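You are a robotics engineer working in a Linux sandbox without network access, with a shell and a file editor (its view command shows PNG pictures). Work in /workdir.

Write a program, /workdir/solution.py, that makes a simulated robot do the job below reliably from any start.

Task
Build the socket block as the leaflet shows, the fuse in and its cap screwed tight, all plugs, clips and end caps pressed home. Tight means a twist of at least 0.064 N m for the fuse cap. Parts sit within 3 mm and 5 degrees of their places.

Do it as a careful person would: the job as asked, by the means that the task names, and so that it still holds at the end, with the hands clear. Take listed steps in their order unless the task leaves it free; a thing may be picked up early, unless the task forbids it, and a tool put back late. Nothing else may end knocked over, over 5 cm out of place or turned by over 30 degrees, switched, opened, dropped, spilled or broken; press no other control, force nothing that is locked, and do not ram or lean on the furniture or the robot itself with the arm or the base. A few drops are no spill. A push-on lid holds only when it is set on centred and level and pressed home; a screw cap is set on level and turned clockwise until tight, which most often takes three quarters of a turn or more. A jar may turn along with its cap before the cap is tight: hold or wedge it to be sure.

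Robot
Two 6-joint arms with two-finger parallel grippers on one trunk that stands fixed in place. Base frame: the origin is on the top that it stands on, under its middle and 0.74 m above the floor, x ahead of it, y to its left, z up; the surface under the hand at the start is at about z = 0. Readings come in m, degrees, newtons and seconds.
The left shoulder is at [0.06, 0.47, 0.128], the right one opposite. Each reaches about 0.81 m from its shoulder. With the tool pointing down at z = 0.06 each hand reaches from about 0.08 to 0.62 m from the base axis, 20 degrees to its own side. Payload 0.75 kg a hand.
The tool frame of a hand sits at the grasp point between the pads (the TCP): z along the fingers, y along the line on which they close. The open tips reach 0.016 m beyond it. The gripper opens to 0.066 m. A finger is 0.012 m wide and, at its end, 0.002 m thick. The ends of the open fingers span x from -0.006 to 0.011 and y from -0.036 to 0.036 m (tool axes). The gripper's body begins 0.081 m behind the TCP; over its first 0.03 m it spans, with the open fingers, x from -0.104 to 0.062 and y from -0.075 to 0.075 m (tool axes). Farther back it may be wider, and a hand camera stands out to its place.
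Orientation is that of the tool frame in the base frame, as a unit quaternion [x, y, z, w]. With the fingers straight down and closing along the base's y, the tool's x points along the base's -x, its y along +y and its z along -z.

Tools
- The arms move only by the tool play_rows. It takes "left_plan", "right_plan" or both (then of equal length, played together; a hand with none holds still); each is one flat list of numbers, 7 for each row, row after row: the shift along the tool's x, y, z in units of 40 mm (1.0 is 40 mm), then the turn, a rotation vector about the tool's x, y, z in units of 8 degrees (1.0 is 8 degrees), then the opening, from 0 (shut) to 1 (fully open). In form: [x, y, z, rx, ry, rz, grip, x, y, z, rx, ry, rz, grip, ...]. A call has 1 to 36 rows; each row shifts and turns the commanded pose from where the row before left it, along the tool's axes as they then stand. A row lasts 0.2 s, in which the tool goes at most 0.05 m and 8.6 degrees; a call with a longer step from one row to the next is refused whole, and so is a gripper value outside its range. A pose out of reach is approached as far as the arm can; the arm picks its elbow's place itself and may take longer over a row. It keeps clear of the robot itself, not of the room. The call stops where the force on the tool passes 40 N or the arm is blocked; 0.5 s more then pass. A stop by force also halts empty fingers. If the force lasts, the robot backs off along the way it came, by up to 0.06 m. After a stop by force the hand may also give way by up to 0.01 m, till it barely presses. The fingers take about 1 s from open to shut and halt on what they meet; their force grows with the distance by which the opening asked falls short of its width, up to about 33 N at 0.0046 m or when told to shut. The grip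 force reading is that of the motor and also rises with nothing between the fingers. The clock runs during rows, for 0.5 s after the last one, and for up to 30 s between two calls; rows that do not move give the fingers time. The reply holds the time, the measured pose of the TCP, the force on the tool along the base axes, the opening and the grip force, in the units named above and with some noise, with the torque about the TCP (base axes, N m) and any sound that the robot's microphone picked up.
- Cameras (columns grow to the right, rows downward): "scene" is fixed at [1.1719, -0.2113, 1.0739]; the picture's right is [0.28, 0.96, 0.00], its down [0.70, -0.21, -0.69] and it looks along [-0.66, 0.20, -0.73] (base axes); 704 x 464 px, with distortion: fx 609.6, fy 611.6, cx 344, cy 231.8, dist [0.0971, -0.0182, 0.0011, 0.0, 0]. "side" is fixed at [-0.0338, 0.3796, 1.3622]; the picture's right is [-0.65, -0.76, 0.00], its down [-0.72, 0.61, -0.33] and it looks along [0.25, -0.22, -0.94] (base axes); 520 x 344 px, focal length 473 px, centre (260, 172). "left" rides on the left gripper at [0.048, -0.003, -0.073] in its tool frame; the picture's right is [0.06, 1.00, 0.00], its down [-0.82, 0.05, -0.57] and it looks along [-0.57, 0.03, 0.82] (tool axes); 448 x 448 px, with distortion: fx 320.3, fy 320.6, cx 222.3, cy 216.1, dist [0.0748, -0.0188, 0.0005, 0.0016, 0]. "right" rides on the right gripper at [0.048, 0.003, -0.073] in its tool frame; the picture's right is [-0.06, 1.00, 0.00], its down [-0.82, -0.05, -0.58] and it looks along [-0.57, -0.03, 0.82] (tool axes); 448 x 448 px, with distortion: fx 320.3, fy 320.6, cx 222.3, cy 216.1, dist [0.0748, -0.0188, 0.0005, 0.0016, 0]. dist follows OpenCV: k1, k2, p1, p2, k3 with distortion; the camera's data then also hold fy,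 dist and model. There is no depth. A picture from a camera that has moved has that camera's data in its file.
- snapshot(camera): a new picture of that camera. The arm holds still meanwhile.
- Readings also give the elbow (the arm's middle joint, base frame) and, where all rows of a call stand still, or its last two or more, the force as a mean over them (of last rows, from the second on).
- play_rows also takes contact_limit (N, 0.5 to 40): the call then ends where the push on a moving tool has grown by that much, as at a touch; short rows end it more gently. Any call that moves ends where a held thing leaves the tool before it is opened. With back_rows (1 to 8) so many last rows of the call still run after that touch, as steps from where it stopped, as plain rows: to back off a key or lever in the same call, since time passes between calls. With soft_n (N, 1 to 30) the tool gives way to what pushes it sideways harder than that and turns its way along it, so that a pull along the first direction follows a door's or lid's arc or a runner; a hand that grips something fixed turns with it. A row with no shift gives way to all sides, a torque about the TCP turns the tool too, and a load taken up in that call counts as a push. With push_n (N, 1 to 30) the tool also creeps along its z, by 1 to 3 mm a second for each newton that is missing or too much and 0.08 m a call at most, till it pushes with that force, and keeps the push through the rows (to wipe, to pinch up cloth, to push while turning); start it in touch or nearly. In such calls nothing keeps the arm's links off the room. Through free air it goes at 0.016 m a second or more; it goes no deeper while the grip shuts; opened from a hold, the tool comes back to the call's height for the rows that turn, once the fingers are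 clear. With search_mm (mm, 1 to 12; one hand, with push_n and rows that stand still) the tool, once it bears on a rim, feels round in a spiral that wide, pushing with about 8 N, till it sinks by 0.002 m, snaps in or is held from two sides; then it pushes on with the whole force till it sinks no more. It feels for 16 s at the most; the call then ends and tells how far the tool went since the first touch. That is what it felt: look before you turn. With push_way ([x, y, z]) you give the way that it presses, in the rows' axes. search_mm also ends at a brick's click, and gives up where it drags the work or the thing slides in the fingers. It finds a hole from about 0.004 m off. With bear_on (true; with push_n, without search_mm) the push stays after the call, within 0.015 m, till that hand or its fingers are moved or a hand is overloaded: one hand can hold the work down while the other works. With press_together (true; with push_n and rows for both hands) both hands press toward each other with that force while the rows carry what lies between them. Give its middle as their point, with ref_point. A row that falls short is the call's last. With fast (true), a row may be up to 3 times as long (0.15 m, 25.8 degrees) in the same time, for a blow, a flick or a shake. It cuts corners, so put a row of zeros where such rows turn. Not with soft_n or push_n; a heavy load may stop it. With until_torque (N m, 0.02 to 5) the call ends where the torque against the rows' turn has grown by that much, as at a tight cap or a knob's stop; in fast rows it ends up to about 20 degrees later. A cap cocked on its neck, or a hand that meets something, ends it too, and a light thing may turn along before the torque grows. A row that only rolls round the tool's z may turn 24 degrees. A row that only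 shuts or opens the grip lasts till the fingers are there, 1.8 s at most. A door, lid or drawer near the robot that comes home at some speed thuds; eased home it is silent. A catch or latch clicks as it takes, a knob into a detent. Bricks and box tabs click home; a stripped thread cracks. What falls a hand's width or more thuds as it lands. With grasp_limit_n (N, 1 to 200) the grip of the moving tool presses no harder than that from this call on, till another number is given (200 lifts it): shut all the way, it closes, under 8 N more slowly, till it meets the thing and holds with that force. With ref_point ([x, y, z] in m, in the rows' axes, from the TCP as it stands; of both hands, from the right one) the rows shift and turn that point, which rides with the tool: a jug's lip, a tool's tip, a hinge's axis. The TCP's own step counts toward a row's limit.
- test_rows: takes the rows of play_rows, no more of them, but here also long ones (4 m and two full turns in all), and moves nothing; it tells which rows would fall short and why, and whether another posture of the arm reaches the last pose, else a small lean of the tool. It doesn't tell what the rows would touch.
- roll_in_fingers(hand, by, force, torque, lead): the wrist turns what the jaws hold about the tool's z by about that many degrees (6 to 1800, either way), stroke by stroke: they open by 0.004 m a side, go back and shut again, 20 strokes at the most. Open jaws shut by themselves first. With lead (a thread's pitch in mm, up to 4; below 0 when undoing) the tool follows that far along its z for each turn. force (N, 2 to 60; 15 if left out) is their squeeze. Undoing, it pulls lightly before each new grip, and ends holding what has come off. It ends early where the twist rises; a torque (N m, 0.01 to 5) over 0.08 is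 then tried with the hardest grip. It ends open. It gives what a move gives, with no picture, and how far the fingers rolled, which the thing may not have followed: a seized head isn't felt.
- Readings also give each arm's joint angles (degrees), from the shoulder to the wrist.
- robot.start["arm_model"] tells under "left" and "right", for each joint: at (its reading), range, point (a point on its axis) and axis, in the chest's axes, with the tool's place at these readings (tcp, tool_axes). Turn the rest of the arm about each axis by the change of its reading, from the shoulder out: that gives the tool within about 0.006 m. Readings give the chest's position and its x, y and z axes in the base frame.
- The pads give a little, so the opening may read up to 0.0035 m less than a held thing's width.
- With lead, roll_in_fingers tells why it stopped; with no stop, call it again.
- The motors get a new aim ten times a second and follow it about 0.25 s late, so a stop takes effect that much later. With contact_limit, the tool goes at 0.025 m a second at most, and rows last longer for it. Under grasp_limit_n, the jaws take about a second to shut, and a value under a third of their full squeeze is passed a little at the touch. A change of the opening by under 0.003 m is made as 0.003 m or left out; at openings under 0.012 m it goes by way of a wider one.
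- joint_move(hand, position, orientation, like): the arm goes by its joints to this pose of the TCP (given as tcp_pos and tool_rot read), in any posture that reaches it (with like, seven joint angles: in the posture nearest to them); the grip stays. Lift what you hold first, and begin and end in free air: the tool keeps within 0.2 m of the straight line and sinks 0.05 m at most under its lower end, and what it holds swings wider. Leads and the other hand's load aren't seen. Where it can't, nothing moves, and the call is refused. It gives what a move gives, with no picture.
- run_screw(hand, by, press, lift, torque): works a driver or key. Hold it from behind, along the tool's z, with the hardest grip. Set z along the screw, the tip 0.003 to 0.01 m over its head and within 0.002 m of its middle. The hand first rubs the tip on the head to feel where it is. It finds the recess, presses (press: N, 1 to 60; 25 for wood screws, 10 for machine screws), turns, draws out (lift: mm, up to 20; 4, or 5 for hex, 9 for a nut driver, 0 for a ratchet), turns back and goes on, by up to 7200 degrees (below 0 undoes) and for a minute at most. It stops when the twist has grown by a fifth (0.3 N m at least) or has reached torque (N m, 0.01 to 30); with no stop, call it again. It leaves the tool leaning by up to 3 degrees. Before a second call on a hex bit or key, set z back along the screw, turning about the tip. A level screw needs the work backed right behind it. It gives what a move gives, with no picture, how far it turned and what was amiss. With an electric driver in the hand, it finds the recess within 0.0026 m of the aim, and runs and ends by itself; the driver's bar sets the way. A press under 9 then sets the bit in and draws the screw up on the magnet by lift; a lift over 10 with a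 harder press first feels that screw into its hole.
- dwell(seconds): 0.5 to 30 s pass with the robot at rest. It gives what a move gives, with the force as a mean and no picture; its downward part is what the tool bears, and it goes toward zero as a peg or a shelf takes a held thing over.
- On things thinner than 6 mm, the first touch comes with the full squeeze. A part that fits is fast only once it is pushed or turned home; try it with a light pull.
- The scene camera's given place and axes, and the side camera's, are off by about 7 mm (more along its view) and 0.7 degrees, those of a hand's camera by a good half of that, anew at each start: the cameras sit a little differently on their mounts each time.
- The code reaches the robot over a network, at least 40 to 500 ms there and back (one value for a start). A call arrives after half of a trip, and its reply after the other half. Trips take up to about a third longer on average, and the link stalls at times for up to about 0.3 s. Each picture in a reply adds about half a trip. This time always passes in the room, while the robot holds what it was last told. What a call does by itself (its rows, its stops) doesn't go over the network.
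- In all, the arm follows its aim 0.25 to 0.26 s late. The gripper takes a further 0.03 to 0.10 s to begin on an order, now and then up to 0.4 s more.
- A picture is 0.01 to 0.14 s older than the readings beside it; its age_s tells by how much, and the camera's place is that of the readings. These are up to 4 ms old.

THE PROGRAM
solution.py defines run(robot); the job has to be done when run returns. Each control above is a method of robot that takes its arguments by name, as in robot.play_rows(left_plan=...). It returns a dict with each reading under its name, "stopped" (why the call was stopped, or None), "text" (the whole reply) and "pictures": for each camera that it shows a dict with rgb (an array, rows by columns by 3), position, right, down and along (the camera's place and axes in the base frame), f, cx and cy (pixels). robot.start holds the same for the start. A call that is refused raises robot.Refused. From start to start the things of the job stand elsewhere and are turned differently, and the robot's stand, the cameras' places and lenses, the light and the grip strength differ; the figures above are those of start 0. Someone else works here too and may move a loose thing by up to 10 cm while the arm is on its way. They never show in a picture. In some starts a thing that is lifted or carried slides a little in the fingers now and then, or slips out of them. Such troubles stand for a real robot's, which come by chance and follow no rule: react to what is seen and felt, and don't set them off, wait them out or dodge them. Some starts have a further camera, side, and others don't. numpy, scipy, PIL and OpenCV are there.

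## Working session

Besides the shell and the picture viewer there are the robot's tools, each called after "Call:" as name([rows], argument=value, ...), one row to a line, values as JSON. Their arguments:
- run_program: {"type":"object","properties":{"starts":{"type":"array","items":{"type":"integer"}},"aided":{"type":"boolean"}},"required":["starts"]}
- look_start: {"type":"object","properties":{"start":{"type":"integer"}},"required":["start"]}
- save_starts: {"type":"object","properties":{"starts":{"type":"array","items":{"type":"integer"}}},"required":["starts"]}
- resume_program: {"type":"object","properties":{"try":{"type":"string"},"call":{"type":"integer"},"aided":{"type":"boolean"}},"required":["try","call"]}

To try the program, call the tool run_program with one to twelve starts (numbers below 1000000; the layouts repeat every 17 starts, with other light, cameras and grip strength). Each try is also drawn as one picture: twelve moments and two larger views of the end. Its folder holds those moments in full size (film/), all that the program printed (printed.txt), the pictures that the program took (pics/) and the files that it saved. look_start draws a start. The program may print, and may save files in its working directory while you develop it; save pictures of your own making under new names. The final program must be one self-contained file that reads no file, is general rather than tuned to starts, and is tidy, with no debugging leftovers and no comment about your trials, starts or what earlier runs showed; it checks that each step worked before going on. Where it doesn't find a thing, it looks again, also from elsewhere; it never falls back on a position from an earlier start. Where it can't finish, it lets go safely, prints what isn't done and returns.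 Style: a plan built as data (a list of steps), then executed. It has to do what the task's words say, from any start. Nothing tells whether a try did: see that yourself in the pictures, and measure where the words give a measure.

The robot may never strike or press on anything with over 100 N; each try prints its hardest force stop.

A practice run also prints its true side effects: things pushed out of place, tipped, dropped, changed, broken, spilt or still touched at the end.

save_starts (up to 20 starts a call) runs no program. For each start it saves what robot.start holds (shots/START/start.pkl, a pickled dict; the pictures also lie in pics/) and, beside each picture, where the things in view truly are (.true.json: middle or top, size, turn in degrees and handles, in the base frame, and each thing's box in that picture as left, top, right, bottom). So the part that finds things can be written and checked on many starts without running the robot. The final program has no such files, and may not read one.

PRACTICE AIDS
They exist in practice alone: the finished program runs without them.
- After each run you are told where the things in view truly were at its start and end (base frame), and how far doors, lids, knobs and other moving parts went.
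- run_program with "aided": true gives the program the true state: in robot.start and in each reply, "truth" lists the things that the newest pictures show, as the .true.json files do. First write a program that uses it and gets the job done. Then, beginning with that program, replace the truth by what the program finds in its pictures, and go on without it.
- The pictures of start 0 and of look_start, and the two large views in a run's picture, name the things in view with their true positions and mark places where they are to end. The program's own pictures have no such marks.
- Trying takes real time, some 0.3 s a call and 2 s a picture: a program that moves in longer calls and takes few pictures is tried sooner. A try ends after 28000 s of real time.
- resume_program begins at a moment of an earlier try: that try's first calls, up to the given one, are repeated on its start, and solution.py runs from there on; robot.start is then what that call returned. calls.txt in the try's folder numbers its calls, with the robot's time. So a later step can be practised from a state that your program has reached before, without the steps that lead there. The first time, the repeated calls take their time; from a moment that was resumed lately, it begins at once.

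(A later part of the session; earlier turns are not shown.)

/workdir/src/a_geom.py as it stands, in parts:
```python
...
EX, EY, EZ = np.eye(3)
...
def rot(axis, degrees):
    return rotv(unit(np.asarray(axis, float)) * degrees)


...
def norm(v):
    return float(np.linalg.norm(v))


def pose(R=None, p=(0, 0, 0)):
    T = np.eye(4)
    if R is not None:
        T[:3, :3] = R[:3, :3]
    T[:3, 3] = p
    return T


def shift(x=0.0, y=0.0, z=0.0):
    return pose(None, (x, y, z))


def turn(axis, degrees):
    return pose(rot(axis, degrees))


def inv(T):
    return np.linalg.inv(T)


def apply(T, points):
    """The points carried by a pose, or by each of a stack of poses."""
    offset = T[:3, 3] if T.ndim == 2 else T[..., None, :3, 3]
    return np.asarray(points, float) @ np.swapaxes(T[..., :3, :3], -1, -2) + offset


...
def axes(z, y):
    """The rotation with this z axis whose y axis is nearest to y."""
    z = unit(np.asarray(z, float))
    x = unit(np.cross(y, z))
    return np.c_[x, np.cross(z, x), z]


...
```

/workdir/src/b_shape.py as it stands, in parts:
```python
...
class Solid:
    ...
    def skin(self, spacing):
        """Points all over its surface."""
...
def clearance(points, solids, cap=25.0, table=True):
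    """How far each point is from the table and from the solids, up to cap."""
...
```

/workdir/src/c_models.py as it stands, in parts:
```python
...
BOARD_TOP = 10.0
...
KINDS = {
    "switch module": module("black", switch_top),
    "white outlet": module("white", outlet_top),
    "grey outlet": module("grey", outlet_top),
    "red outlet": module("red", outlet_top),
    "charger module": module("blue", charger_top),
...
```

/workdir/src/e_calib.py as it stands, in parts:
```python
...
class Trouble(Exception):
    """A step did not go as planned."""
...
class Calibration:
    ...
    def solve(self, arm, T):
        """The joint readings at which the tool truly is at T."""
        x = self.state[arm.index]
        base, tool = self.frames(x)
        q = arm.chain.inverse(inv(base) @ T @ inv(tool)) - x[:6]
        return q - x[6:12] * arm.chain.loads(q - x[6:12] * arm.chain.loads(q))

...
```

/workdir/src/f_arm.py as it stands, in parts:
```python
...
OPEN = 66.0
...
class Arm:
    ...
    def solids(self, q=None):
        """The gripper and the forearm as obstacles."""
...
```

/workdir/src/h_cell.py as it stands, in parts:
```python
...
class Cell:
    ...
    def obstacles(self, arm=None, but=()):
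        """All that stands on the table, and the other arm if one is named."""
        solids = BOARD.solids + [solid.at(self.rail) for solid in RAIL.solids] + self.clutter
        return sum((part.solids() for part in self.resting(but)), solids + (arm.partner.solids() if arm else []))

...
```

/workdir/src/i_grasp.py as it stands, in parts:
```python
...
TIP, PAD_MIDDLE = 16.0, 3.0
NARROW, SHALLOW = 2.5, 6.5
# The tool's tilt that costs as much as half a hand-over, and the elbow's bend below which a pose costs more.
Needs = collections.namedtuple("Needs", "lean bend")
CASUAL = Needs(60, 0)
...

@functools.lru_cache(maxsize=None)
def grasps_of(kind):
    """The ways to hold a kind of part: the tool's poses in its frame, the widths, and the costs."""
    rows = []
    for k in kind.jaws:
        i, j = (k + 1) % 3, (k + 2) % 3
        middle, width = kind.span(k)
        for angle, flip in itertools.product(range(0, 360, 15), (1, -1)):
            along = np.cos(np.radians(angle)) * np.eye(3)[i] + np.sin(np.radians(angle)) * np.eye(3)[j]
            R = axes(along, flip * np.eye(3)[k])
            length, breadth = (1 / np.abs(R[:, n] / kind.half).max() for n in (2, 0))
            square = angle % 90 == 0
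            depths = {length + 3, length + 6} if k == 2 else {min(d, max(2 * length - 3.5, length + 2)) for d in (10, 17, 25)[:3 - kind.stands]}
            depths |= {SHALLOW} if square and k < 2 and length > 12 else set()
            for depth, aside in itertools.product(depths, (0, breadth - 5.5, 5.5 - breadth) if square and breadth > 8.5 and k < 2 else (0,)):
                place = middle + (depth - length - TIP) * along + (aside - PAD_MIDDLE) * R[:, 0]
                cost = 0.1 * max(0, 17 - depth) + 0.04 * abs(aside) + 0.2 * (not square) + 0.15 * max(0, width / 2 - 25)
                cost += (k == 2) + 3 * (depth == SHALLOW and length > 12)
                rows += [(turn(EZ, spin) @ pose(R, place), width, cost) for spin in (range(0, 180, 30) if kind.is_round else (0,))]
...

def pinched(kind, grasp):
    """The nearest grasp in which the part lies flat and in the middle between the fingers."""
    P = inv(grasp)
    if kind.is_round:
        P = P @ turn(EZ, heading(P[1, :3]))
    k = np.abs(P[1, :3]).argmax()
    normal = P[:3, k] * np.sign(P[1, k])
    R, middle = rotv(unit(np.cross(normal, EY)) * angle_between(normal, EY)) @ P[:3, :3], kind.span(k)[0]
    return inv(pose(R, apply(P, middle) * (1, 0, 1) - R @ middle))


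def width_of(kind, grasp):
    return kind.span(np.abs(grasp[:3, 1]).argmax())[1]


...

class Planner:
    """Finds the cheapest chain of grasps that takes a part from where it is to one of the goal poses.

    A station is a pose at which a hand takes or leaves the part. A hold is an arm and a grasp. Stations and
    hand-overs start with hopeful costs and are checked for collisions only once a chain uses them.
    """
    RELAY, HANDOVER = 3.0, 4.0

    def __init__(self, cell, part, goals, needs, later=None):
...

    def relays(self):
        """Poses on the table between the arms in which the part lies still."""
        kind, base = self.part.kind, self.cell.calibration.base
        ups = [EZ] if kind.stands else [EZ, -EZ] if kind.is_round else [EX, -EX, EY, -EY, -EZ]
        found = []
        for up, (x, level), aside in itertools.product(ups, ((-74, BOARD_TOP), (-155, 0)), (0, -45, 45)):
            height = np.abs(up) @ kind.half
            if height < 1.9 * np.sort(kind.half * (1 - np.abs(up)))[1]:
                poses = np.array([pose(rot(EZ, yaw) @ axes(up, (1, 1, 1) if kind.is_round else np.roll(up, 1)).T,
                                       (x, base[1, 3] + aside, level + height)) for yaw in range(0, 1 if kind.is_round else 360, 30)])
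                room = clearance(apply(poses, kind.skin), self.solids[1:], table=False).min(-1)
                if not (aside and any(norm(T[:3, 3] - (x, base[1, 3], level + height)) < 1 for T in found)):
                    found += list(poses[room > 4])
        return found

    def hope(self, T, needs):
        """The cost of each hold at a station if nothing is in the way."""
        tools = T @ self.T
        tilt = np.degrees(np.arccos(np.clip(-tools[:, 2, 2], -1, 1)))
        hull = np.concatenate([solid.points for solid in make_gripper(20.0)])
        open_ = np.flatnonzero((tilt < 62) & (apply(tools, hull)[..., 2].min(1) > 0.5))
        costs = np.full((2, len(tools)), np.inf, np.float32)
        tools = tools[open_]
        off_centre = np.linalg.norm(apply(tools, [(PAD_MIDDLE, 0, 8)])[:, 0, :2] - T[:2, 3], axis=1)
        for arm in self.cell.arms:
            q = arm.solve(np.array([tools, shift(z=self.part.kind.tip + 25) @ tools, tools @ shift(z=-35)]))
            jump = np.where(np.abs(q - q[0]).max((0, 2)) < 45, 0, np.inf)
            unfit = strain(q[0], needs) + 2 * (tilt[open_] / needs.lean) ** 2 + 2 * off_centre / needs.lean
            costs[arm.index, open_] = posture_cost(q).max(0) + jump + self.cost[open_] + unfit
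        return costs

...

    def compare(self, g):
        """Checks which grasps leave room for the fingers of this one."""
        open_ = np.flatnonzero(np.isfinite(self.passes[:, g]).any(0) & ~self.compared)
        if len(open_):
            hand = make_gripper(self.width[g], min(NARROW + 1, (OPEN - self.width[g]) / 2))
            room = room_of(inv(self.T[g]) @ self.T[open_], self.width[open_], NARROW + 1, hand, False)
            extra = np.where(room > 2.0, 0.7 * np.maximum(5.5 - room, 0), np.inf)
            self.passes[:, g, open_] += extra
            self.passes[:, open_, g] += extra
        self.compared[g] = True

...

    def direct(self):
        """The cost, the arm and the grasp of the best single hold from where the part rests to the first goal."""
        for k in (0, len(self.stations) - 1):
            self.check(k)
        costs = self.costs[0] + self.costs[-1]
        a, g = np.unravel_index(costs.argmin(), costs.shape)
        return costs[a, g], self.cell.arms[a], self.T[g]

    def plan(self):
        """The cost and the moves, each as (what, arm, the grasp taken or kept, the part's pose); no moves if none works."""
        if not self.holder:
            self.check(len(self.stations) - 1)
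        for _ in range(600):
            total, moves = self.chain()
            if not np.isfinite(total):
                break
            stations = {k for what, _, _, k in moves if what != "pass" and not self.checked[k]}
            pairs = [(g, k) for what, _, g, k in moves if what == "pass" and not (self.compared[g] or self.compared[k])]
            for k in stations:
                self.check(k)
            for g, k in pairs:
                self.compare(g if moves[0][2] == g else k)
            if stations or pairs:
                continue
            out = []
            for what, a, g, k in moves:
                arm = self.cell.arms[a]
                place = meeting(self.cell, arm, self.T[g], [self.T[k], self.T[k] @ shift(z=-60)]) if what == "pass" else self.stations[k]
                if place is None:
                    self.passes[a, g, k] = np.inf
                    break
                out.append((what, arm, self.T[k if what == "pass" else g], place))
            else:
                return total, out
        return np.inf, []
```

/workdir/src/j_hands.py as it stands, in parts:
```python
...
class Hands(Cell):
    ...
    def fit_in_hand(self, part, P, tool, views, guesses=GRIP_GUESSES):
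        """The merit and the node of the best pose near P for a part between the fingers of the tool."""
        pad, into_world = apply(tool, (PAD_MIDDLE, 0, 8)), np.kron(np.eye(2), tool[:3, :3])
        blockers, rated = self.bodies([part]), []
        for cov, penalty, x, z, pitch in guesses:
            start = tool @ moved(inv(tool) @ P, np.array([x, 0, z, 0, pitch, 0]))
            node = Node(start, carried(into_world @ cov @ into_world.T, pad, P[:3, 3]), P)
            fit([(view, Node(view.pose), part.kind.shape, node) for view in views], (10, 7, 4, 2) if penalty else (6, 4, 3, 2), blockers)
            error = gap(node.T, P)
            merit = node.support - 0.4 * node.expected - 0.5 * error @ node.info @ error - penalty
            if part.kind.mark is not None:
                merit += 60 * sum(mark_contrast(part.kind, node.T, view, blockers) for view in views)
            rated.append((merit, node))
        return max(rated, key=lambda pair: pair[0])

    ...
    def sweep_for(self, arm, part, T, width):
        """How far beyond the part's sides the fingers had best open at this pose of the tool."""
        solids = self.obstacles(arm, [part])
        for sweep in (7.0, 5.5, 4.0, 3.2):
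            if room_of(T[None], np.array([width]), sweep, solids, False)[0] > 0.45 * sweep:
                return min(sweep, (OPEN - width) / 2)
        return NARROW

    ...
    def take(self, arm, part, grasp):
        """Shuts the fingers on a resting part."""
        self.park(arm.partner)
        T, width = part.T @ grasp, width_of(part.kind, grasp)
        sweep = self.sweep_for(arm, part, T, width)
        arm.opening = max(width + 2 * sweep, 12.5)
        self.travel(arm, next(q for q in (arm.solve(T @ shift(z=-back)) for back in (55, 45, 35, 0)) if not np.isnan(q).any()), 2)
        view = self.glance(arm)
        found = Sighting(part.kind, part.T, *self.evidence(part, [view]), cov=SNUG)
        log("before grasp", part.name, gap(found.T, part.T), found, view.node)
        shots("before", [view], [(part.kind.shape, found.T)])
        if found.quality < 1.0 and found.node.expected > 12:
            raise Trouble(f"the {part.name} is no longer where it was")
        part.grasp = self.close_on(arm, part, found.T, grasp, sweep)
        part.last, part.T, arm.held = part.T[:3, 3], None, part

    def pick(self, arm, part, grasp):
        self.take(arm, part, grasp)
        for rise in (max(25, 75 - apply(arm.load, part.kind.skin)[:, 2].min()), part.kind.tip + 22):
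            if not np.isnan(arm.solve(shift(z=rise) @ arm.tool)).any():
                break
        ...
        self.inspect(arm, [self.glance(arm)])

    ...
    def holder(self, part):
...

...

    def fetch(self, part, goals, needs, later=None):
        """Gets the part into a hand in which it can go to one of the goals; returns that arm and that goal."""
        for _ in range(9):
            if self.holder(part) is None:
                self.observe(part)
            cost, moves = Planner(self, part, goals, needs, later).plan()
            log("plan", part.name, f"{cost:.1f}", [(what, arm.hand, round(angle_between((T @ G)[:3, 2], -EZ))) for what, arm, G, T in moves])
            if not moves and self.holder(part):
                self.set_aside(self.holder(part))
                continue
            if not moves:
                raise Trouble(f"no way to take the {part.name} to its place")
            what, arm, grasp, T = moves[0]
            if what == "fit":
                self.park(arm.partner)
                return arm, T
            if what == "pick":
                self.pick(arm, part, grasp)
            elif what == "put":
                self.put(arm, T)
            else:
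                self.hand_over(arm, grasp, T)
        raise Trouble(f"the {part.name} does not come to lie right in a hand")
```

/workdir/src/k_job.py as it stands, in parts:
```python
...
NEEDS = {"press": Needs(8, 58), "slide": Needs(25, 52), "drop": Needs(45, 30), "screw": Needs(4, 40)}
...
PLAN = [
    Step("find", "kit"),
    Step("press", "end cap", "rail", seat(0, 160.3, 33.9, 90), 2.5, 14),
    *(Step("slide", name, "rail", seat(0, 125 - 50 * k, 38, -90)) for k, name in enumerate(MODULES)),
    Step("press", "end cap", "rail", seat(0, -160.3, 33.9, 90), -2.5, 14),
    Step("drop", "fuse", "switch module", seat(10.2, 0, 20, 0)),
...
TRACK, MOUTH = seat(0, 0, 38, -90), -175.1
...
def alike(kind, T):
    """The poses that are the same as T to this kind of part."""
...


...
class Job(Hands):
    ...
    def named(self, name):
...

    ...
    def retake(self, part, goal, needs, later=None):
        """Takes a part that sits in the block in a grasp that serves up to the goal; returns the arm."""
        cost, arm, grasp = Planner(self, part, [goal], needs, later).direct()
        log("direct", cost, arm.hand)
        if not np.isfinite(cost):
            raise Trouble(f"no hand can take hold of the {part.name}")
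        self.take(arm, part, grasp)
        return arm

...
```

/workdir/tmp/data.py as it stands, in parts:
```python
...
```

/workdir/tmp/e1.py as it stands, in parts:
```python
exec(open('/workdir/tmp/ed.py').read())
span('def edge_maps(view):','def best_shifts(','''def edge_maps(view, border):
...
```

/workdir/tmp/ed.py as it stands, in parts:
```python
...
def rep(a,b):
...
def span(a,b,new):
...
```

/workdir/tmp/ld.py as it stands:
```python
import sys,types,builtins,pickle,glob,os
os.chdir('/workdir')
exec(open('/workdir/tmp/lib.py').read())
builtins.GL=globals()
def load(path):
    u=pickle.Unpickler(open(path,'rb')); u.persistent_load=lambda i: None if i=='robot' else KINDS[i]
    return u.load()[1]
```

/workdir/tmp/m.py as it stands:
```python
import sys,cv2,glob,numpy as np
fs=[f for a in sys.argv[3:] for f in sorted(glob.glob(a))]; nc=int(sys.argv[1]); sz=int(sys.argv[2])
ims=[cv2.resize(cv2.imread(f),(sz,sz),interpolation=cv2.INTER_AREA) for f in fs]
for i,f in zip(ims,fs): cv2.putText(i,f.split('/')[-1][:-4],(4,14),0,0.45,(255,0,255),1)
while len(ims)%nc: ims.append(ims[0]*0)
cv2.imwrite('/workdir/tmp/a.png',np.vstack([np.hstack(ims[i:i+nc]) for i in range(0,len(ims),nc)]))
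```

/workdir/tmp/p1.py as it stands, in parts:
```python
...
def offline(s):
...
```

```bash
cd /workdir; for r in runs/02[2-5]_*; do n=$(grep -c "wide look" $r/log.txt 2>/dev/null); [ "$n" != "0" ] && echo $r $(grep "wide look\|no longer" $r/log.txt | cut -c1-90 | head -5 | tr '\n' ';'); done; cat runs/025_start19/printed.txt | head
```

```text
runs/024_start1 [1929] wide look plug timer <fill 0.31 edges 0.44/141 q 1.20 lead 0>;[1981] wide look plug timer <fill 0.26 edges 0.45/144 q 1.17 lead 0>;[2073] wide look plug timer <fill 0.54 edges 0.78/174 q 2.11 lead 10>;[2186] wide look plug timer <fill 0.49 edges 0.82/176 q 2.14 lead 6>;
runs/024_start12 [74] TROUBLE Trouble('the end cap is no longer where it was') ;[368] wide look grey outlet <fill 0.72 edges 0.51/261 q 1.74 lead 20>;[861] wide look fuse cap <fill 0.19 edges 0.93/99 q 2.06 lead 20>;[976] wide look fuse cap <fill 0.48 edges 0.71/5 q 1.91 lead 0>;
runs/024_start14 [671] TROUBLE Trouble('the red outlet is no longer where it was') ;[682] wide look red outlet <fill 0.75 edges 0.79/259 q 2.33 lead 20>;
runs/024_start15 [1100] wide look fuse cap <fill 0.29 edges 0.62/74 q 1.52 lead 0>;
runs/024_start4 [963] wide look fuse cap None;[1015] wide look fuse cap None;[1067] wide look fuse cap <fill 0.62 edges 0.71/12 q 2.04 lead 1>;
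runs/024_start6 [201] wide look switch module <fill 0.50 edges 0.78/351 q 2.06 lead 20>;[329] wide look white outlet <fill 0.81 edges 0.84/277 q 2.48 lead 20>;[559] wide look red outlet <fill 0.77 edges 0.72/276 q 2.21 lead 20>;[1280] wide look outlet tester <fill 0.66 edges 0.84/140 q 2.35 lead 13>;[1339] wide look outlet tester <fill 0.67 edges 0.84/142 q 2.35 lead 15>;
runs/024_start9 [793] wide look fuse <fill 0.40 edges 0.76/11 q 1.93 lead 99>;[1403] wide look phone charger <fill 0.53 edges 0.80/140 q 2.12 lead 15>;
runs/025_start25 [648] wide look fuse cap None;
The socket block is built.
```

```bash
cd /workdir; cat tmp/pr.py; python3 tmp/pr.py 025 | head -60
```

```text
import re,sys,glob
for d in sorted(glob.glob(f'/workdir/runs/{sys.argv[1]}_start*')):
    out=[];push=[];hov=0;plan='';tamp=False
    for l in open(d+'/log.txt',errors='ignore'):
        l=re.sub(' +',' ',l).replace('[ ','[')
        if m:=re.search(r"\] plan .* ([\d.]+) \[\('fit', '(\w)\w+', (\d+)\)\]",l): plan=f'{m[2]}{m[3]}°c{m[1]}'; hov=0
        if ' hover ' in l: hov+=1
        if m:=re.search(r'\] push ([\d.]+) \[(\S+) (\S+) (\S+)',l): push.append([float(x) for x in m.groups()])
        if m:=re.search(r'\] pressed (.*) (True|False)',l):
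            p=push[-1] if push else [0,0,0,0]; out.append(f'{m[1].split()[0][:5]} {plan} h{hov} F{p[0]:.0f} d({p[1]:.1f},{p[2]:.1f},{p[3]:.1f}){"" if m[2]=="True" else " NOSNAP"}'); push=[]
        if '] tamp' in l: tamp=True
        if tamp and 'RESULT' in l:
            p=push[-1] if push else [0,0,0,0]; out.append(f'TAMP F{p[0]:.0f} d({p[1]:.1f},{p[2]:.1f},{p[3]:.1f})'); push=[]; tamp=False
        if 'finds no way' in l and 'TROUBLE' in l: out.append(f'NOWAY {plan} h{hov}')
    print(d.split('_')[-1],' | '.join(out))
start17 
start18 
start19 end l0°c0.0 h1 F13 d(-0.2,0.3,0.8) | end r0°c0.1 h1 F17 d(-0.0,-0.2,1.3) | clip l1°c0.3 h1 F13 d(0.5,-0.4,-1.6) | clip r0°c0.2 h4 F17 d(0.4,0.3,0.6) | outle l0°c0.2 h1 F23 d(-0.1,0.7,0.0) | plug l0°c2.0 h1 F23 d(-0.5,0.6,0.7) | phone l0°c1.1 h1 F23 d(0.5,0.4,0.2) | purpl r0°c0.0 h1 F23 d(-0.5,-0.4,0.6) | pink r0°c0.3 h5 F20 d(-0.7,-0.3,0.9) | teal r0°c0.1 h1 F20 d(-0.4,-0.8,2.1) | white r0°c0.1 h1 F23 d(-0.1,-1.0,0.7)
start20 
start21 
start22 
start23 
start24 
start25 end l0°c0.0 h1 F17 d(-0.3,0.1,0.4) | end r0°c0.3 h1 F17 d(0.5,-0.1,0.3) | clip l0°c0.4 h1 F17 d(0.7,-0.1,-0.9) | clip r3°c1.1 h1 F30 d(0.8,-0.0,-3.7) | outle l0°c0.1 h1 F23 d(-0.2,1.1,0.5) | plug l0°c1.2 h1 F23 d(0.3,0.4,0.6)
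start26 
start27 
start28 
```

```bash
cd /workdir; cat > tmp/e2.py <<'EOF'
exec(open('/workdir/tmp/ed.py').read())
rep('''def pinched(kind, grasp):''','''@functools.lru_cache(maxsize=None)
def slanting_grasps_of(kind):
    """The same for fingers that meet the part at a slant, so that it turns between them as they shut."""
    T, _, cost = grasps_of(kind)
    slants = np.array([-26, -13, 13, 26])
    T = np.concatenate([T @ PAD @ turn(EX, slant) @ inv(PAD) for slant in slants])
    width, cost = np.ceil([gape(kind, grasp) for grasp in T]), (cost + np.abs(slants[:, None]) / 13).ravel()
    keep = width < OPEN - 2 * NARROW
    return T[keep], width[keep], cost[keep]


def gape(kind, grasp):
    """The opening in which the part just fits between the fingers."""
    x, y, z = apply(inv(grasp), kind.skin).T
    return max(width_of(kind, grasp), 2 * np.abs(y[(np.abs(x - PAD_MIDDLE) < 6 + 0.3 * (TIP - z)) & (z < TIP)]).max(initial=0))


def pinched(kind, grasp):''')
rep('''NARROW, SHALLOW = 2.5, 6.5
''','''PAD = shift(PAD_MIDDLE, 0, 8)
NARROW, SHALLOW = 2.5, 6.5
''')
span('class Planner:','    def relays(self):','''class Holds:
    """What it costs to hold a part at its stations, which are its goals, the places to rest it, and the place where it lies.

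    A hold is an arm and a grasp. The costs are hopeful until a station has been checked for collisions.
    later is a pose to which the part is slid from its goal.
    """

    def __init__(self, cell, part, grasps, goals, needs, later=None, rests=()):
        self.cell, self.part, self.later = cell, part, later
        self.T, self.width, self.cost = grasps
        self.holder = cell.holder(part)
        if self.holder:
            self.T, self.cost = np.r_[self.T, [part.grasp]], np.r_[self.cost, 0]
            self.width = np.r_[self.width, width_of(part.kind, part.grasp)]
        for failed in part.failures:
            self.cost = self.cost + 3 * (np.linalg.norm(self.T[:, :3, 1:3] - failed[:3, 1:3], axis=(1, 2)) < 0.2)
        self.solids = cell.obstacles(but=[part])
        self.stations = np.array([*goals, *rests] + ([] if self.holder else [part.T]))
        self.goals, self.rests = slice(len(goals)), slice(len(goals), len(goals) + len(rests))
        self.costs = np.array([self.hope(T, needs if k < len(goals) else CASUAL) for k, T in enumerate(self.stations)])
        self.checked = np.zeros(len(self.stations), bool)

''')
s=open('/workdir/src/i_grasp.py').read()
i=s.index('    def relays(self):'); j=s.index('    def hope(self')
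relays=s[i:j]; s=s[:i]+s[j:]
i=s.index('    def direct(self):'); j=s.index('    def plan(self')
direct=s[i:j]; s=s[:i]+s[j:]
i=s.index('    def compare(self, g):')
s=s[:i]+direct+'''
class Planner(Holds):
    """Finds the cheapest chain of holds that takes a part from where it is to one of the goals, over rests and hand-overs."""
    RELAY, HANDOVER = 3.0, 4.0

    def __init__(self, cell, part, goals, needs, later=None):
        super().__init__(cell, part, grasps_of(part.kind), goals, needs, later, resting_places(cell, part))
        abreast, facing = (np.float32(self.T[:, :3, k] @ self.T[:, :3, k].T) for k in (1, 2))
        cost = self.cost.astype(np.float32)
        self.passes = np.array([np.where(facing < 0.3, self.HANDOVER + 0.8 * facing ** 2 + 0.6 * abreast ** 2 + cost[:, None] + cost, np.inf)] * 2)
        self.compared = np.zeros(len(self.T), bool)

'''+s[i:]
relays=''.join(l[4:] if l.strip() else l for l in relays.splitlines(True))
relays=relays.replace('def relays(self):','def resting_places(cell, part):').replace('kind, base = self.part.kind, self.cell.calibration.base','kind, base, solids = part.kind, cell.calibration.base, cell.obstacles(but=[part])').replace('self.solids[1:]','solids[1:]')
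s=s.replace('class Holds:',relays+'\nclass Holds:')
s=s.replace("apply(tools, [(PAD_MIDDLE, 0, 8)])[:, 0, :2]","(tools @ PAD)[:, :2, 3]")
open('/workdir/src/i_grasp.py','w').write(s)
rep('Planner(self, part, [goal], needs, later).direct()','Holds(self, part, grasps_of(part.kind), [goal], needs, later).direct()')
rep('apply(tool, (PAD_MIDDLE, 0, 8)), np.kron','(tool @ PAD)[:3, 3], np.kron')
rep('''        T, width = part.T @ grasp, width_of(part.kind, grasp)
        sweep = self.sweep_for(arm, part, T, width)''','''        T, width = part.T @ grasp, gape(part.kind, grasp)
        sweep = self.sweep_for(arm, part, T, width)''')
rep('''            if not moves:
                raise Trouble(f"no way to take the {part.name} to its place")
''','''            if not moves:
                self.dislodge(part)
                continue
''')
rep('''    def fetch(self, part''','''    def dislodge(self, part):
        """Gets a part out of a spot in which no hand can take it squarely."""
        cost, arm, grasp = Holds(self, part, slanting_grasps_of(part.kind), [part.T], CASUAL).direct()
        log("dislodge", part.name, cost, arm.hand)
        if not np.isfinite(cost):
            raise Trouble(f"no hand can take hold of the {part.name}")
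        self.pick(arm, part, grasp)

    def fetch(self, part''')
EOF
python3 tmp/e2.py; cat > tmp/q1.py <<'EOF'
exec(open('/workdir/tmp/ld.py').read())
log=shots=note=lambda *a,**k:None
job=load('runs/025_start25/s14.pkl')
p=job.named('phone charger'); st=PLAN[15]
t=time.time()
c,arm,g=Holds(job,p,slanting_grasps_of(p.kind),[p.T],CASUAL).direct(); print(c,arm.hand,p.T@g,gape(p.kind,g),time.time()-t,arm.solve(p.T@g))
for n,k in KINDS.items():
    T,w,_=grasps_of(k); d=np.array([gape(k,g) for g in T])-w; print(n,len(T),len(slanting_grasps_of(k)[0]),d.max().round(2),(d>0.3).mean().round(2))
EOF
export OMP_NUM_THREADS=1; python3 tmp/q1.py
```

```text
4.1975417 left [[ -0.7   -0.71   0.08 237.93]
 [ -0.72   0.69  -0.07 304.43]
 [ -0.01  -0.11  -0.99  33.43]
 [  0.     0.     0.     1.  ]] 42.317279938455705 0.17603158950805664 [-19.55 -42.94  63.4   -1.04  64.   -66.19]
switch module 232 652 8.0 0.01
white outlet 232 652 8.0 0.01
grey outlet 232 652 8.0 0.01
red outlet 232 652 8.0 0.01
charger module 232 652 8.0 0.01
data module 232 652 8.0 0.01
end cap 384 864 0.0 0.0
outlet tester 352 1408 0.0 0.0
plug timer 352 1408 0.0 0.0
phone charger 352 1408 0.0 0.0
white stick 368 1400 0.0 0.0
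purple stick 310 1240 0.0 0.0
pink stick 352 1408 0.0 0.0
teal stick 408 1632 0.0 0.0
clip 420 1680 0.0 0.0
fuse cap 344 1376 0.0 0.0
fuse 168 672 0.0 0.0
```

```bash
cd /workdir; cat > tmp/mc.py <<'EOF'
exec(open('/workdir/tmp/p1.py').read().split("if __name__")[0])
rng=np.random.default_rng(int(sys.argv[1]))
stat=collections.Counter()
for s in map(int,sys.argv[2:]):
    cell=offline(s)
    for st in PLAN[1:]:
        p=next(p for p in cell.parts if p.name==st.part and not p.placed); cell.chosen[st.key]=p
        home=cell.home(st); T0=p.T; kind=p.kind
        goals,later=([shift(y=MOUTH-9)@TRACK],home) if st.action=='slide' else (alike(p.kind,home),None)
        solids=cell.obstacles(but=[p])
        for mode in ('move','move','drop'):
            if p.name=='fuse' and mode=='move': continue
            for _ in range(200):
                if mode=='move':
                    a=rng.uniform(0,2*np.pi); xy=T0[:2,3]+rng.uniform(40,100)*np.array([np.cos(a),np.sin(a)])
                    k=np.abs(T0[2,:3]).argmax(); up=np.eye(3)[k]*np.sign(T0[2,k])
                    if k==2 and up[2]>0 and kind.tip and not kind.is_round: up=EY
                else:
                    f=rng.uniform(); xy=T0[:2,3]*f+home[:2,3]*(1-f)+rng.normal(0,35,2)
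                    ups=[EZ]*3+[EX,EY] if kind.stands else [EX] if p.name=='fuse' else [EX,EZ,-EZ] if kind.is_round else [EX,-EX,EY,-EY,-EZ]
                    up=ups[rng.integers(len(ups))]
                    if np.abs(up)@kind.half>2.3*kind.half.min(): continue
                R=rot(EZ,rng.uniform(0,360))@axes(up,(0.3,0.5,0.8) if kind.is_round else np.roll(up,1)).T
                level=BOARD_TOP if -109<xy[0]<209 and abs(xy[1])<419 else 0
                T=pose(R,(*xy,level-(kind.skin@R.T)[:,2].min()))
                if clearance(apply(shift(z=0.6)@T,kind.skin),solids,table=False).min()>0.5: break
            else: continue
            p.T=T
            c,moves=Planner(cell,p,goals,NEEDS[st.action],later).plan()
            r='plan'
            if not moves:
                c2,arm,g=Holds(cell,p,slanting_grasps_of(kind),[p.T],CASUAL).direct(); r='slant' if np.isfinite(c2) else 'NONE'
                print(s,p.name,mode,r,T[:3,3],up,f'{c2:.1f}',flush=True)
                pickle.dump((s,st.key,T,[(q.name,q.T) for q in cell.parts]),open(f'tmp/mc_{s}_{sum(stat.values())}.pkl','wb'))
            stat[mode,r]+=1
        p.T=home; p.placed=True
print(stat)
EOF
export OMP_NUM_THREADS=1; rm -f tmp/mc_*.pkl; (timeout 560 python3 tmp/mc.py 1 0 2 4 6 8 10 12 14 16 > tmp/mc1.txt 2>&1 &) ; timeout 560 python3 tmp/mc.py 2 1 3 5 7 9 11 13 15 > tmp/mc2.txt 2>&1; sleep 15; cat tmp/mc1.txt tmp/mc2.txt
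```

```text
4 clip move slant [-102.94 -456.42    9.  ] [1. 0. 0.] 6.0
4 phone charger drop slant [-53.88 -20.2   24.8 ] [0. 1. 0.] 3.6
4 purple stick move NONE [-153.68 -336.56    4.4 ] [0. 1. 0.] inf
8 clip move slant [-109.08 -445.38    9.  ] [1. 0. 0.] 7.3
8 clip move NONE [-133.63 -433.28    9.  ] [1. 0. 0.] inf
10 fuse drop slant [-42.82  68.28  13.  ] [1. 0. 0.] 33.1
12 clip move slant [-151.61 -407.15    9.  ] [1. 0. 0.] 14.1
12 outlet tester move slant [-185.87  312.44   16.1 ] [0. 1. 0.] 5.5
16 fuse cap move slant [ 282.33 -300.94   10.45] [-0. -1. -0.] 3.6
3 clip move slant [-145.3  -418.29    9.  ] [1. 0. 0.] 14.7
3 outlet tester move slant [-150.91  342.99   16.1 ] [0. 1. 0.] 5.9
7 outlet tester drop slant [-238.66  307.78   16.1 ] [-0. -1. -0.] 5.6
11 outlet tester move slant [-190.1   297.71   16.1 ] [0. 1. 0.] 3.7
11 outlet tester move slant [-220.59  284.62   16.1 ] [0. 1. 0.] 3.8
15 fuse drop NONE [  49.95 -433.7     3.  ] [1. 0. 0.] inf
Counter({('move', 'plan'): 284, ('drop', 'plan'): 150, ('move', 'slant'): 4, ('drop', 'slant'): 1, ('drop', 'NONE'): 1})
```

```bash
cd /workdir; awk '/=== step 8/,/=== step 9/' runs/025_start19/log.txt | cut -c1-170; awk '/=== step 8/,/=== step 9/' runs/024_start9/log.txt | cut -c1-170 | head -70
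```

```text
[666] === step 8 fuse t 1169.9
[671] measure switch module [-0.05  0.68  0.23 -0.11 -0.01 -0.26] edges 0.81/283 at [ -0.66 126.49  38.08] -90.0 rail [-0.67  0.61 -0.02]
[676] confirm fuse [-0.39 -0.14 -2.    0.   -0.   -0.3 ] <fill 0.40 edges 0.76/23 q 1.93 lead 99>
[676] plan fuse 9.7 [('pick', 'right', 0), ('pass', 'right', 53), ('fit', 'left', 0)]
[678] before grasp fuse [-0.37  0.03 -0.03 -0.01 -0.08 -0.  ] <fill 0.40 edges 0.64/14 q 1.69 lead 0> <cam 0.96/192 ok 0.7>
[680] at grasp fuse [ 0.12 -0.42  0.19 -0.14  0.18 -0.  ] sweep 7.0 width 19.4
[681] closed 5.0 of 6.0 [ 0.43 -0.41  1.38 -0.04 -0.05 -0.  ]
[683] inspect 1 fuse [-1.43 -0.15 -0.37  0.08 -0.58  0.  ] share 0.98 of 9 lead 99 width 5.0 <cam 0.95/181 ok 0.7>
[683] plan fuse 8.3 [('pass', 'right', 49), ('fit', 'left', 0)]
[685] inspect 1 fuse [-1.21 -0.18 -0.27  0.   -0.75  0.  ] share 0.84 of 9 lead 99 width 5.0 <cam 0.00/0 UNTRUSTED 0.0>
[687] hand over fuse [-0.75 -1.27  0.32  0.32  0.14  0.02] share 0.96 of 15 <cam 0.87/129 ok 0.6> [0.96, 0.43, 0.73, 0.77, 0.95]
[690] at grasp fuse [0.25 0.38 0.67 0.06 0.03 0.15] sweep 4.5 width 15.5
[691] closed 5.0 of 6.0 [ 0.33  0.17  0.47 -0.09 -0.01  0.19]
[696] inspect 1 fuse [ 0.5  -0.1   0.05  0.03  0.47 -0.  ] share 0.66 of 11 lead 99 width 5.0 <cam 0.86/120 ok 1.0>
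[696] plan fuse 9.6 [('fit', 'left', 0)]
[701] inspect 2 fuse [ 0.62 -0.12  0.87  0.03 -0.61  0.  ] share 0.83 of 25 lead 99 width 5.0 <cam 0.69/190 ok 1.3> <cam 0.89/282 ok 0.7>
[701] measure switch module [0.96 0.48 0.1  0.13 0.15 0.17] edges 0.73/243 at [ -0.5  126.81  38.18] -89.8 rail [-0.13  0.76 -0.14]
[704]   hover [0. 0.] [-0.17 -0.17  1.08  0.1   0.1   0.05]
[705]   feel 0 [ 0.02  0.54 -1.02  0.1   0.11 -0.07] [3.2, -4.2, 3.3]
[706]   feel 1 [-0.08  0.44 -1.71  0.06 -0.   -0.07] [0.9, -0.5, 3.8]
[707]   feel 2 [ 0.3   0.36 -5.7   0.2   0.08 -0.08] [-0.4, 1.7, 1.6]
[708]   sink 1 [ 0.72 -0.29  0.73  0.19  0.1  -0.02]
[716] measure switch module [-0.23 -0.48 -0.1  -0.06 -0.15 -0.08] edges 0.80/273 at [  0.03 126.49  38.08] -89.9 rail [-0.55  0.61  0.02]
[720] measure fuse [ 0.46  0.26 -0.34 -0.09  0.11 -0.  ] edges 0.90/20 at [  0.49 116.41  57.74] 59.9 rail [-0.5   0.74  0.05]
[720] RESULT fuse True [ 0.46  0.26 -0.34 -0.09  0.11 -0.  ]
[720] saved s8 {'snap': 3, 'pop': 1}
[720] === step 9 fuse cap t 1299.4
[700] === step 8 fuse t 1341.2 20:38:24
[705] measure switch module [-0.28  0.83  0.2   0.   -0.01 -0.03] edges 0.82/281 at [ -0.45 126.32  38.09] -90.0 rail [-0.67  0.48  0.02]
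[710] confirm fuse [ 0.17  0.36 -1.66  3.09 -3.   -0.25] <fill 0.40 edges 0.80/24 q 1.99 lead 99>
[710] plan fuse 9.8 [('pick', 'right', 4), ('pass', 'right', 53), ('fit', 'left', 0)]
[712] before grasp fuse [-0.18 -0.12 -0.03 -0.02 -0.04 -0.01] <fill 0.40 edges 0.62/15 q 1.64 lead 0> <cam 0.95/204 ok 2.0>
[714] at grasp fuse [-0.58 -0.34 -0.3  -0.19  0.17  0.  ] sweep 7.0 width 19.6
[715] closed 5.2 of 6.0 [ 1.05 -0.62  2.18  0.16 -0.18 -0.11]
[717] inspect 1 fuse [-1.92 -0.1  -0.75  0.06 -0.7   0.  ] share 0.87 of 10 lead 99 width 5.2 <cam 0.95/203 ok 1.8>
[717] plan fuse 8.3 [('pass', 'right', 49), ('fit', 'left', 0)]
[719] inspect 1 fuse [-1.79 -0.12 -0.66 -0.01 -0.61  0.  ] share 0.92 of 10 lead 99 width 5.2 <cam 0.00/0 UNTRUSTED 0.0>
[721] hand over fuse [ 1.16  1.11  0.37  0.44  0.44 -0.22] share 0.84 of 17 <cam 0.77/179 ok 0.3> [0.69, 0.45, 0.84, 0.35, 0.74]
[723] at grasp fuse [-0.49 -0.26 -0.59  0.15 -0.05 -0.01] sweep 4.5 width 15.6
[724] closed 5.0 of 6.0 [-0.82  1.25 -1.97  0.25  0.05 -0.2 ]
[728] inspect 1 fuse [ 0.42  0.33  0.39 -0.06 -0.74 -0.  ] share 0.77 of 12 lead 99 width 5.2 <cam 0.82/125 ok 0.3>
[728] plan fuse 1.5 [('fit', 'left', 0)]
[732] inspect 2 fuse [-0.01  0.25 -0.06 -0.05  0.23 -0.  ] share 0.77 of 25 lead 99 width 5.2 <cam 0.88/261 ok 1.6> <cam 0.92/332 ok 0.9>
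[732] measure switch module [-0.1   0.36 -0.15 -0.2   0.17 -0.14] edges 0.80/276 at [ -0.41 126.72  37.95] -90.1 rail [-0.98  0.44 -0.05]
[737]   hover [0. 0.] [ 0.04 -0.35  2.29  0.06 -0.05  0.39]
[738]   feel 0 [ 0.83 -1.55  0.65 -0.52 -0.11 -0.18] [3.1, -3.5, 11.2]
[739]   feel 1 [ 0.65 -1.14  0.26 -0.32 -0.23 -0.18] [3.0, -2.6, 9.1]
[740]   feel 2 [-0.36  0.57 -0.48  0.17  0.15 -0.12] [-1.2, 1.8, 6.4]
[741]   feel 3 [-0.36  0.67 -0.67  0.17  0.15 -0.18] [1.4, -0.9, 11.0]
[744]   hover [ 0.2 -0.2] [-0.26 -0.14  1.49 -0.05  0.01 -0.18]
[745]   feel 0 [-0.66 -0.63 -0.49  0.07  0.21 -0.12] [0.3, -0.1, 7.8]
[746]   feel 1 [ 0.04 -1.03 -0.81 -0.14  0.07 -0.13] [2.8, -4.8, 7.4]
[747]   feel 2 [ 0.05 -1.42 -1.33 -0.26 -0.13 -0.18] [2.2, -4.1, 9.4]
[748]   feel 3 [-0.76 -0.72 -1.89  0.02  0.1   0.23] [-1.0, 2.4, 7.2]
[749]   feel 3 [-0.55 -0.71 -2.2  -0.04  0.01 -0.18] [1.5, -3.5, 11.0]
[750]   feel 3 [-0.45 -0.51 -2.7  -0.04  0.01 -0.13] [0.4, -0.8, 9.8]
[757]   hover [0.6 0. ] [ 0.74  0.15  2.2   0.05 -0.04 -0.28]
[758]   feel 0 [ 0.33 -0.13 -1.1  -0.09  0.17 -0.18] [-0.2, -0.4, 3.2]
[759]   feel 1 [ 0.63 -0.22 -2.3  -0.05  0.01 -0.03] [1.2, -1.6, 4.4]
[760]   feel 2 [ 0.53 -0.12 -3.11 -0.2  -0.03 -0.03] [3.9, -5.1, 10.5]
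[761]   sink 1 [ 1.33 -1.03  5.64 -0.8  -0.61 -0.04]
[762]   sink 2 [ 1.24 -1.03  5.54 -0.8  -0.61 -0.04]
[763]   sink 3 [ 1.13 -0.83  5.54 -0.8  -0.61 -0.04]
[764]   sink 4 [ 1.13 -0.83  5.54 -0.8  -0.61 -0.04]
[771] measure switch module [ 0.06 -0.31  0.15  0.22 -0.18  0.39] edges 0.79/276 at [ -0.43 126.3   38.1 ] -89.7 rail [-0.68  0.55  0.04]
[775] measure fuse [-0.35 -3.54  0.01  0.49 -0.17 -0.  ] edges 0.64/21 at [ -0.93 112.59  58.11] 30.0 rail [-0.51  0.52  0.04]
[775] RESULT fuse False [-0.35 -3.54  0.01  0.49 -0.17  0.  ]
[775] TROUBLE Trouble('the fuse is not down in its holder') 
[779] measure switch module [-0.04 -0.02  0.02 -0.02  0.   -0.18] edges 0.80/273 at [ -0.53 126.39  38.12] -89.9 rail [-0.5   0.45  0.09]
[783] confirm fuse [-0.23  1.13  0.36  4.78  0.56  0.14] <fill 0.40 edges 0.58/20 q 1.56 lead 99>
[785] confirm fuse [ 0.48  1.1  -0.05  4.27 -2.16  0.04] <fill 0.40 edges 0.47/31 q 1.34 lead 99>
[787] confirm fuse [ 0.42  1.12 -0.05  4.44 -1.99  0.02] <fill 0.40 edges 0.46/41 q 1.32 lead 99>
[793] wide look fuse <fill 0.40 edges 0.76/11 q 1.93 lead 99>
[797] confirm fuse [ 0.02  0.36  1.92 -1.05  6.67 -0.59] <fill 0.40 edges 0.87/9 q 2.15 lead 99>
[797] plan fuse inf []
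[797] TROUBLE Trouble('no way to take the fuse to its place') 
[801] measure switch module [ 0.01 -0.02 -0.04  0.03  0.    0.09] edges 0.80/282 at [ -0.46 126.3   38.08] -89.8 rail [-0.57  0.51  0.09]
[805] confirm fuse [-0.04 -0.05  0.47  0.42  1.13 -0.11] <fill 0.40 edges 0.88/11 q 2.16 lead 99>
[805] plan fuse inf []
[805] TROUBLE Trouble('no way to take the fuse to its place') 
[809] measure switch module [ 0.01  0.02 -0.   -0.03 -0.01 -0.07] edges 0.79/285 at [ -0.55 126.37  38.07] -89.9 rail [-0.46  0.47  0.09]
[813] confirm fuse [-0.03  0.25 -0.07  0.3  -0.27 -0.06] <fill 0.40 edges 0.89/9 q 2.18 lead 99>
[813] plan fuse inf []
[813] TROUBLE Trouble('no way to take the fuse to its place') 
[817] measure switch module [ 0.06 -0.03  0.04  0.01  0.01  0.04] edges 0.79/284 at [ -0.45 126.33  38.11] -89.8 rail [-0.5   0.48  0.09]
[821] confirm fuse [-0.    0.1   0.38  1.24  0.59  0.  ] <fill 0.40 edges 0.71/17 q 1.81 lead 99>
[823] confirm fuse [ 0.09 -0.13  0.17 -0.31 -0.55  0.22] <fill 0.40 edges 0.76/21 q 1.92 lead 99>
[823] plan fuse inf []
[823] TROUBLE Trouble('no way to take the fuse to its place') 
[827] measure switch module [-0.05 -0.08  0.02  0.01  0.    0.02] edges 0.80/283 at [ -0.52 126.28  38.13] -89.8 rail [-0.55  0.45  0.05]
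[831] confirm fuse [-0.05  0.14 -0.07  1.34  1.13  0.  ] <fill 0.40 edges 0.89/9 q 2.18 lead 99>
[831] plan fuse inf []
[831] TROUBLE Trouble('no way to take the fuse to its place') 
[835] measure switch module [ 0.02  0.07 -0.02 -0.03  0.   -0.07] edges 0.80/282 at [ -0.54 126.4   38.11] -89.9 rail [-0.48  0.4   0.07]
[839] confirm fuse [ 0.06  0.06  0.38  0.34  0.23 -0.02] <fill 0.40 edges 0.77/18 q 1.94 lead 99>
[839] plan fuse inf []
[839] TROUBLE Trouble('no way to take the fuse to its place') 
```

```bash
cd /workdir; python3 tmp/m.py 4 420 'runs/025_start19/v0676*' 'runs/025_start19/v0687*' 'runs/025_start19/v0701*inspect*' 'runs/025_start19/v0720*' 'runs/024_start9/v0775*' 'runs/024_start9/v0793*' 'runs/024_start9/v0797*'; ls runs/025_start19/pics | head -5;  ls runs/025_start19/pics | wc -l
```

```text
000_left.json
000_left.png
000_right.json
000_right.png
000_scene.json
592
```

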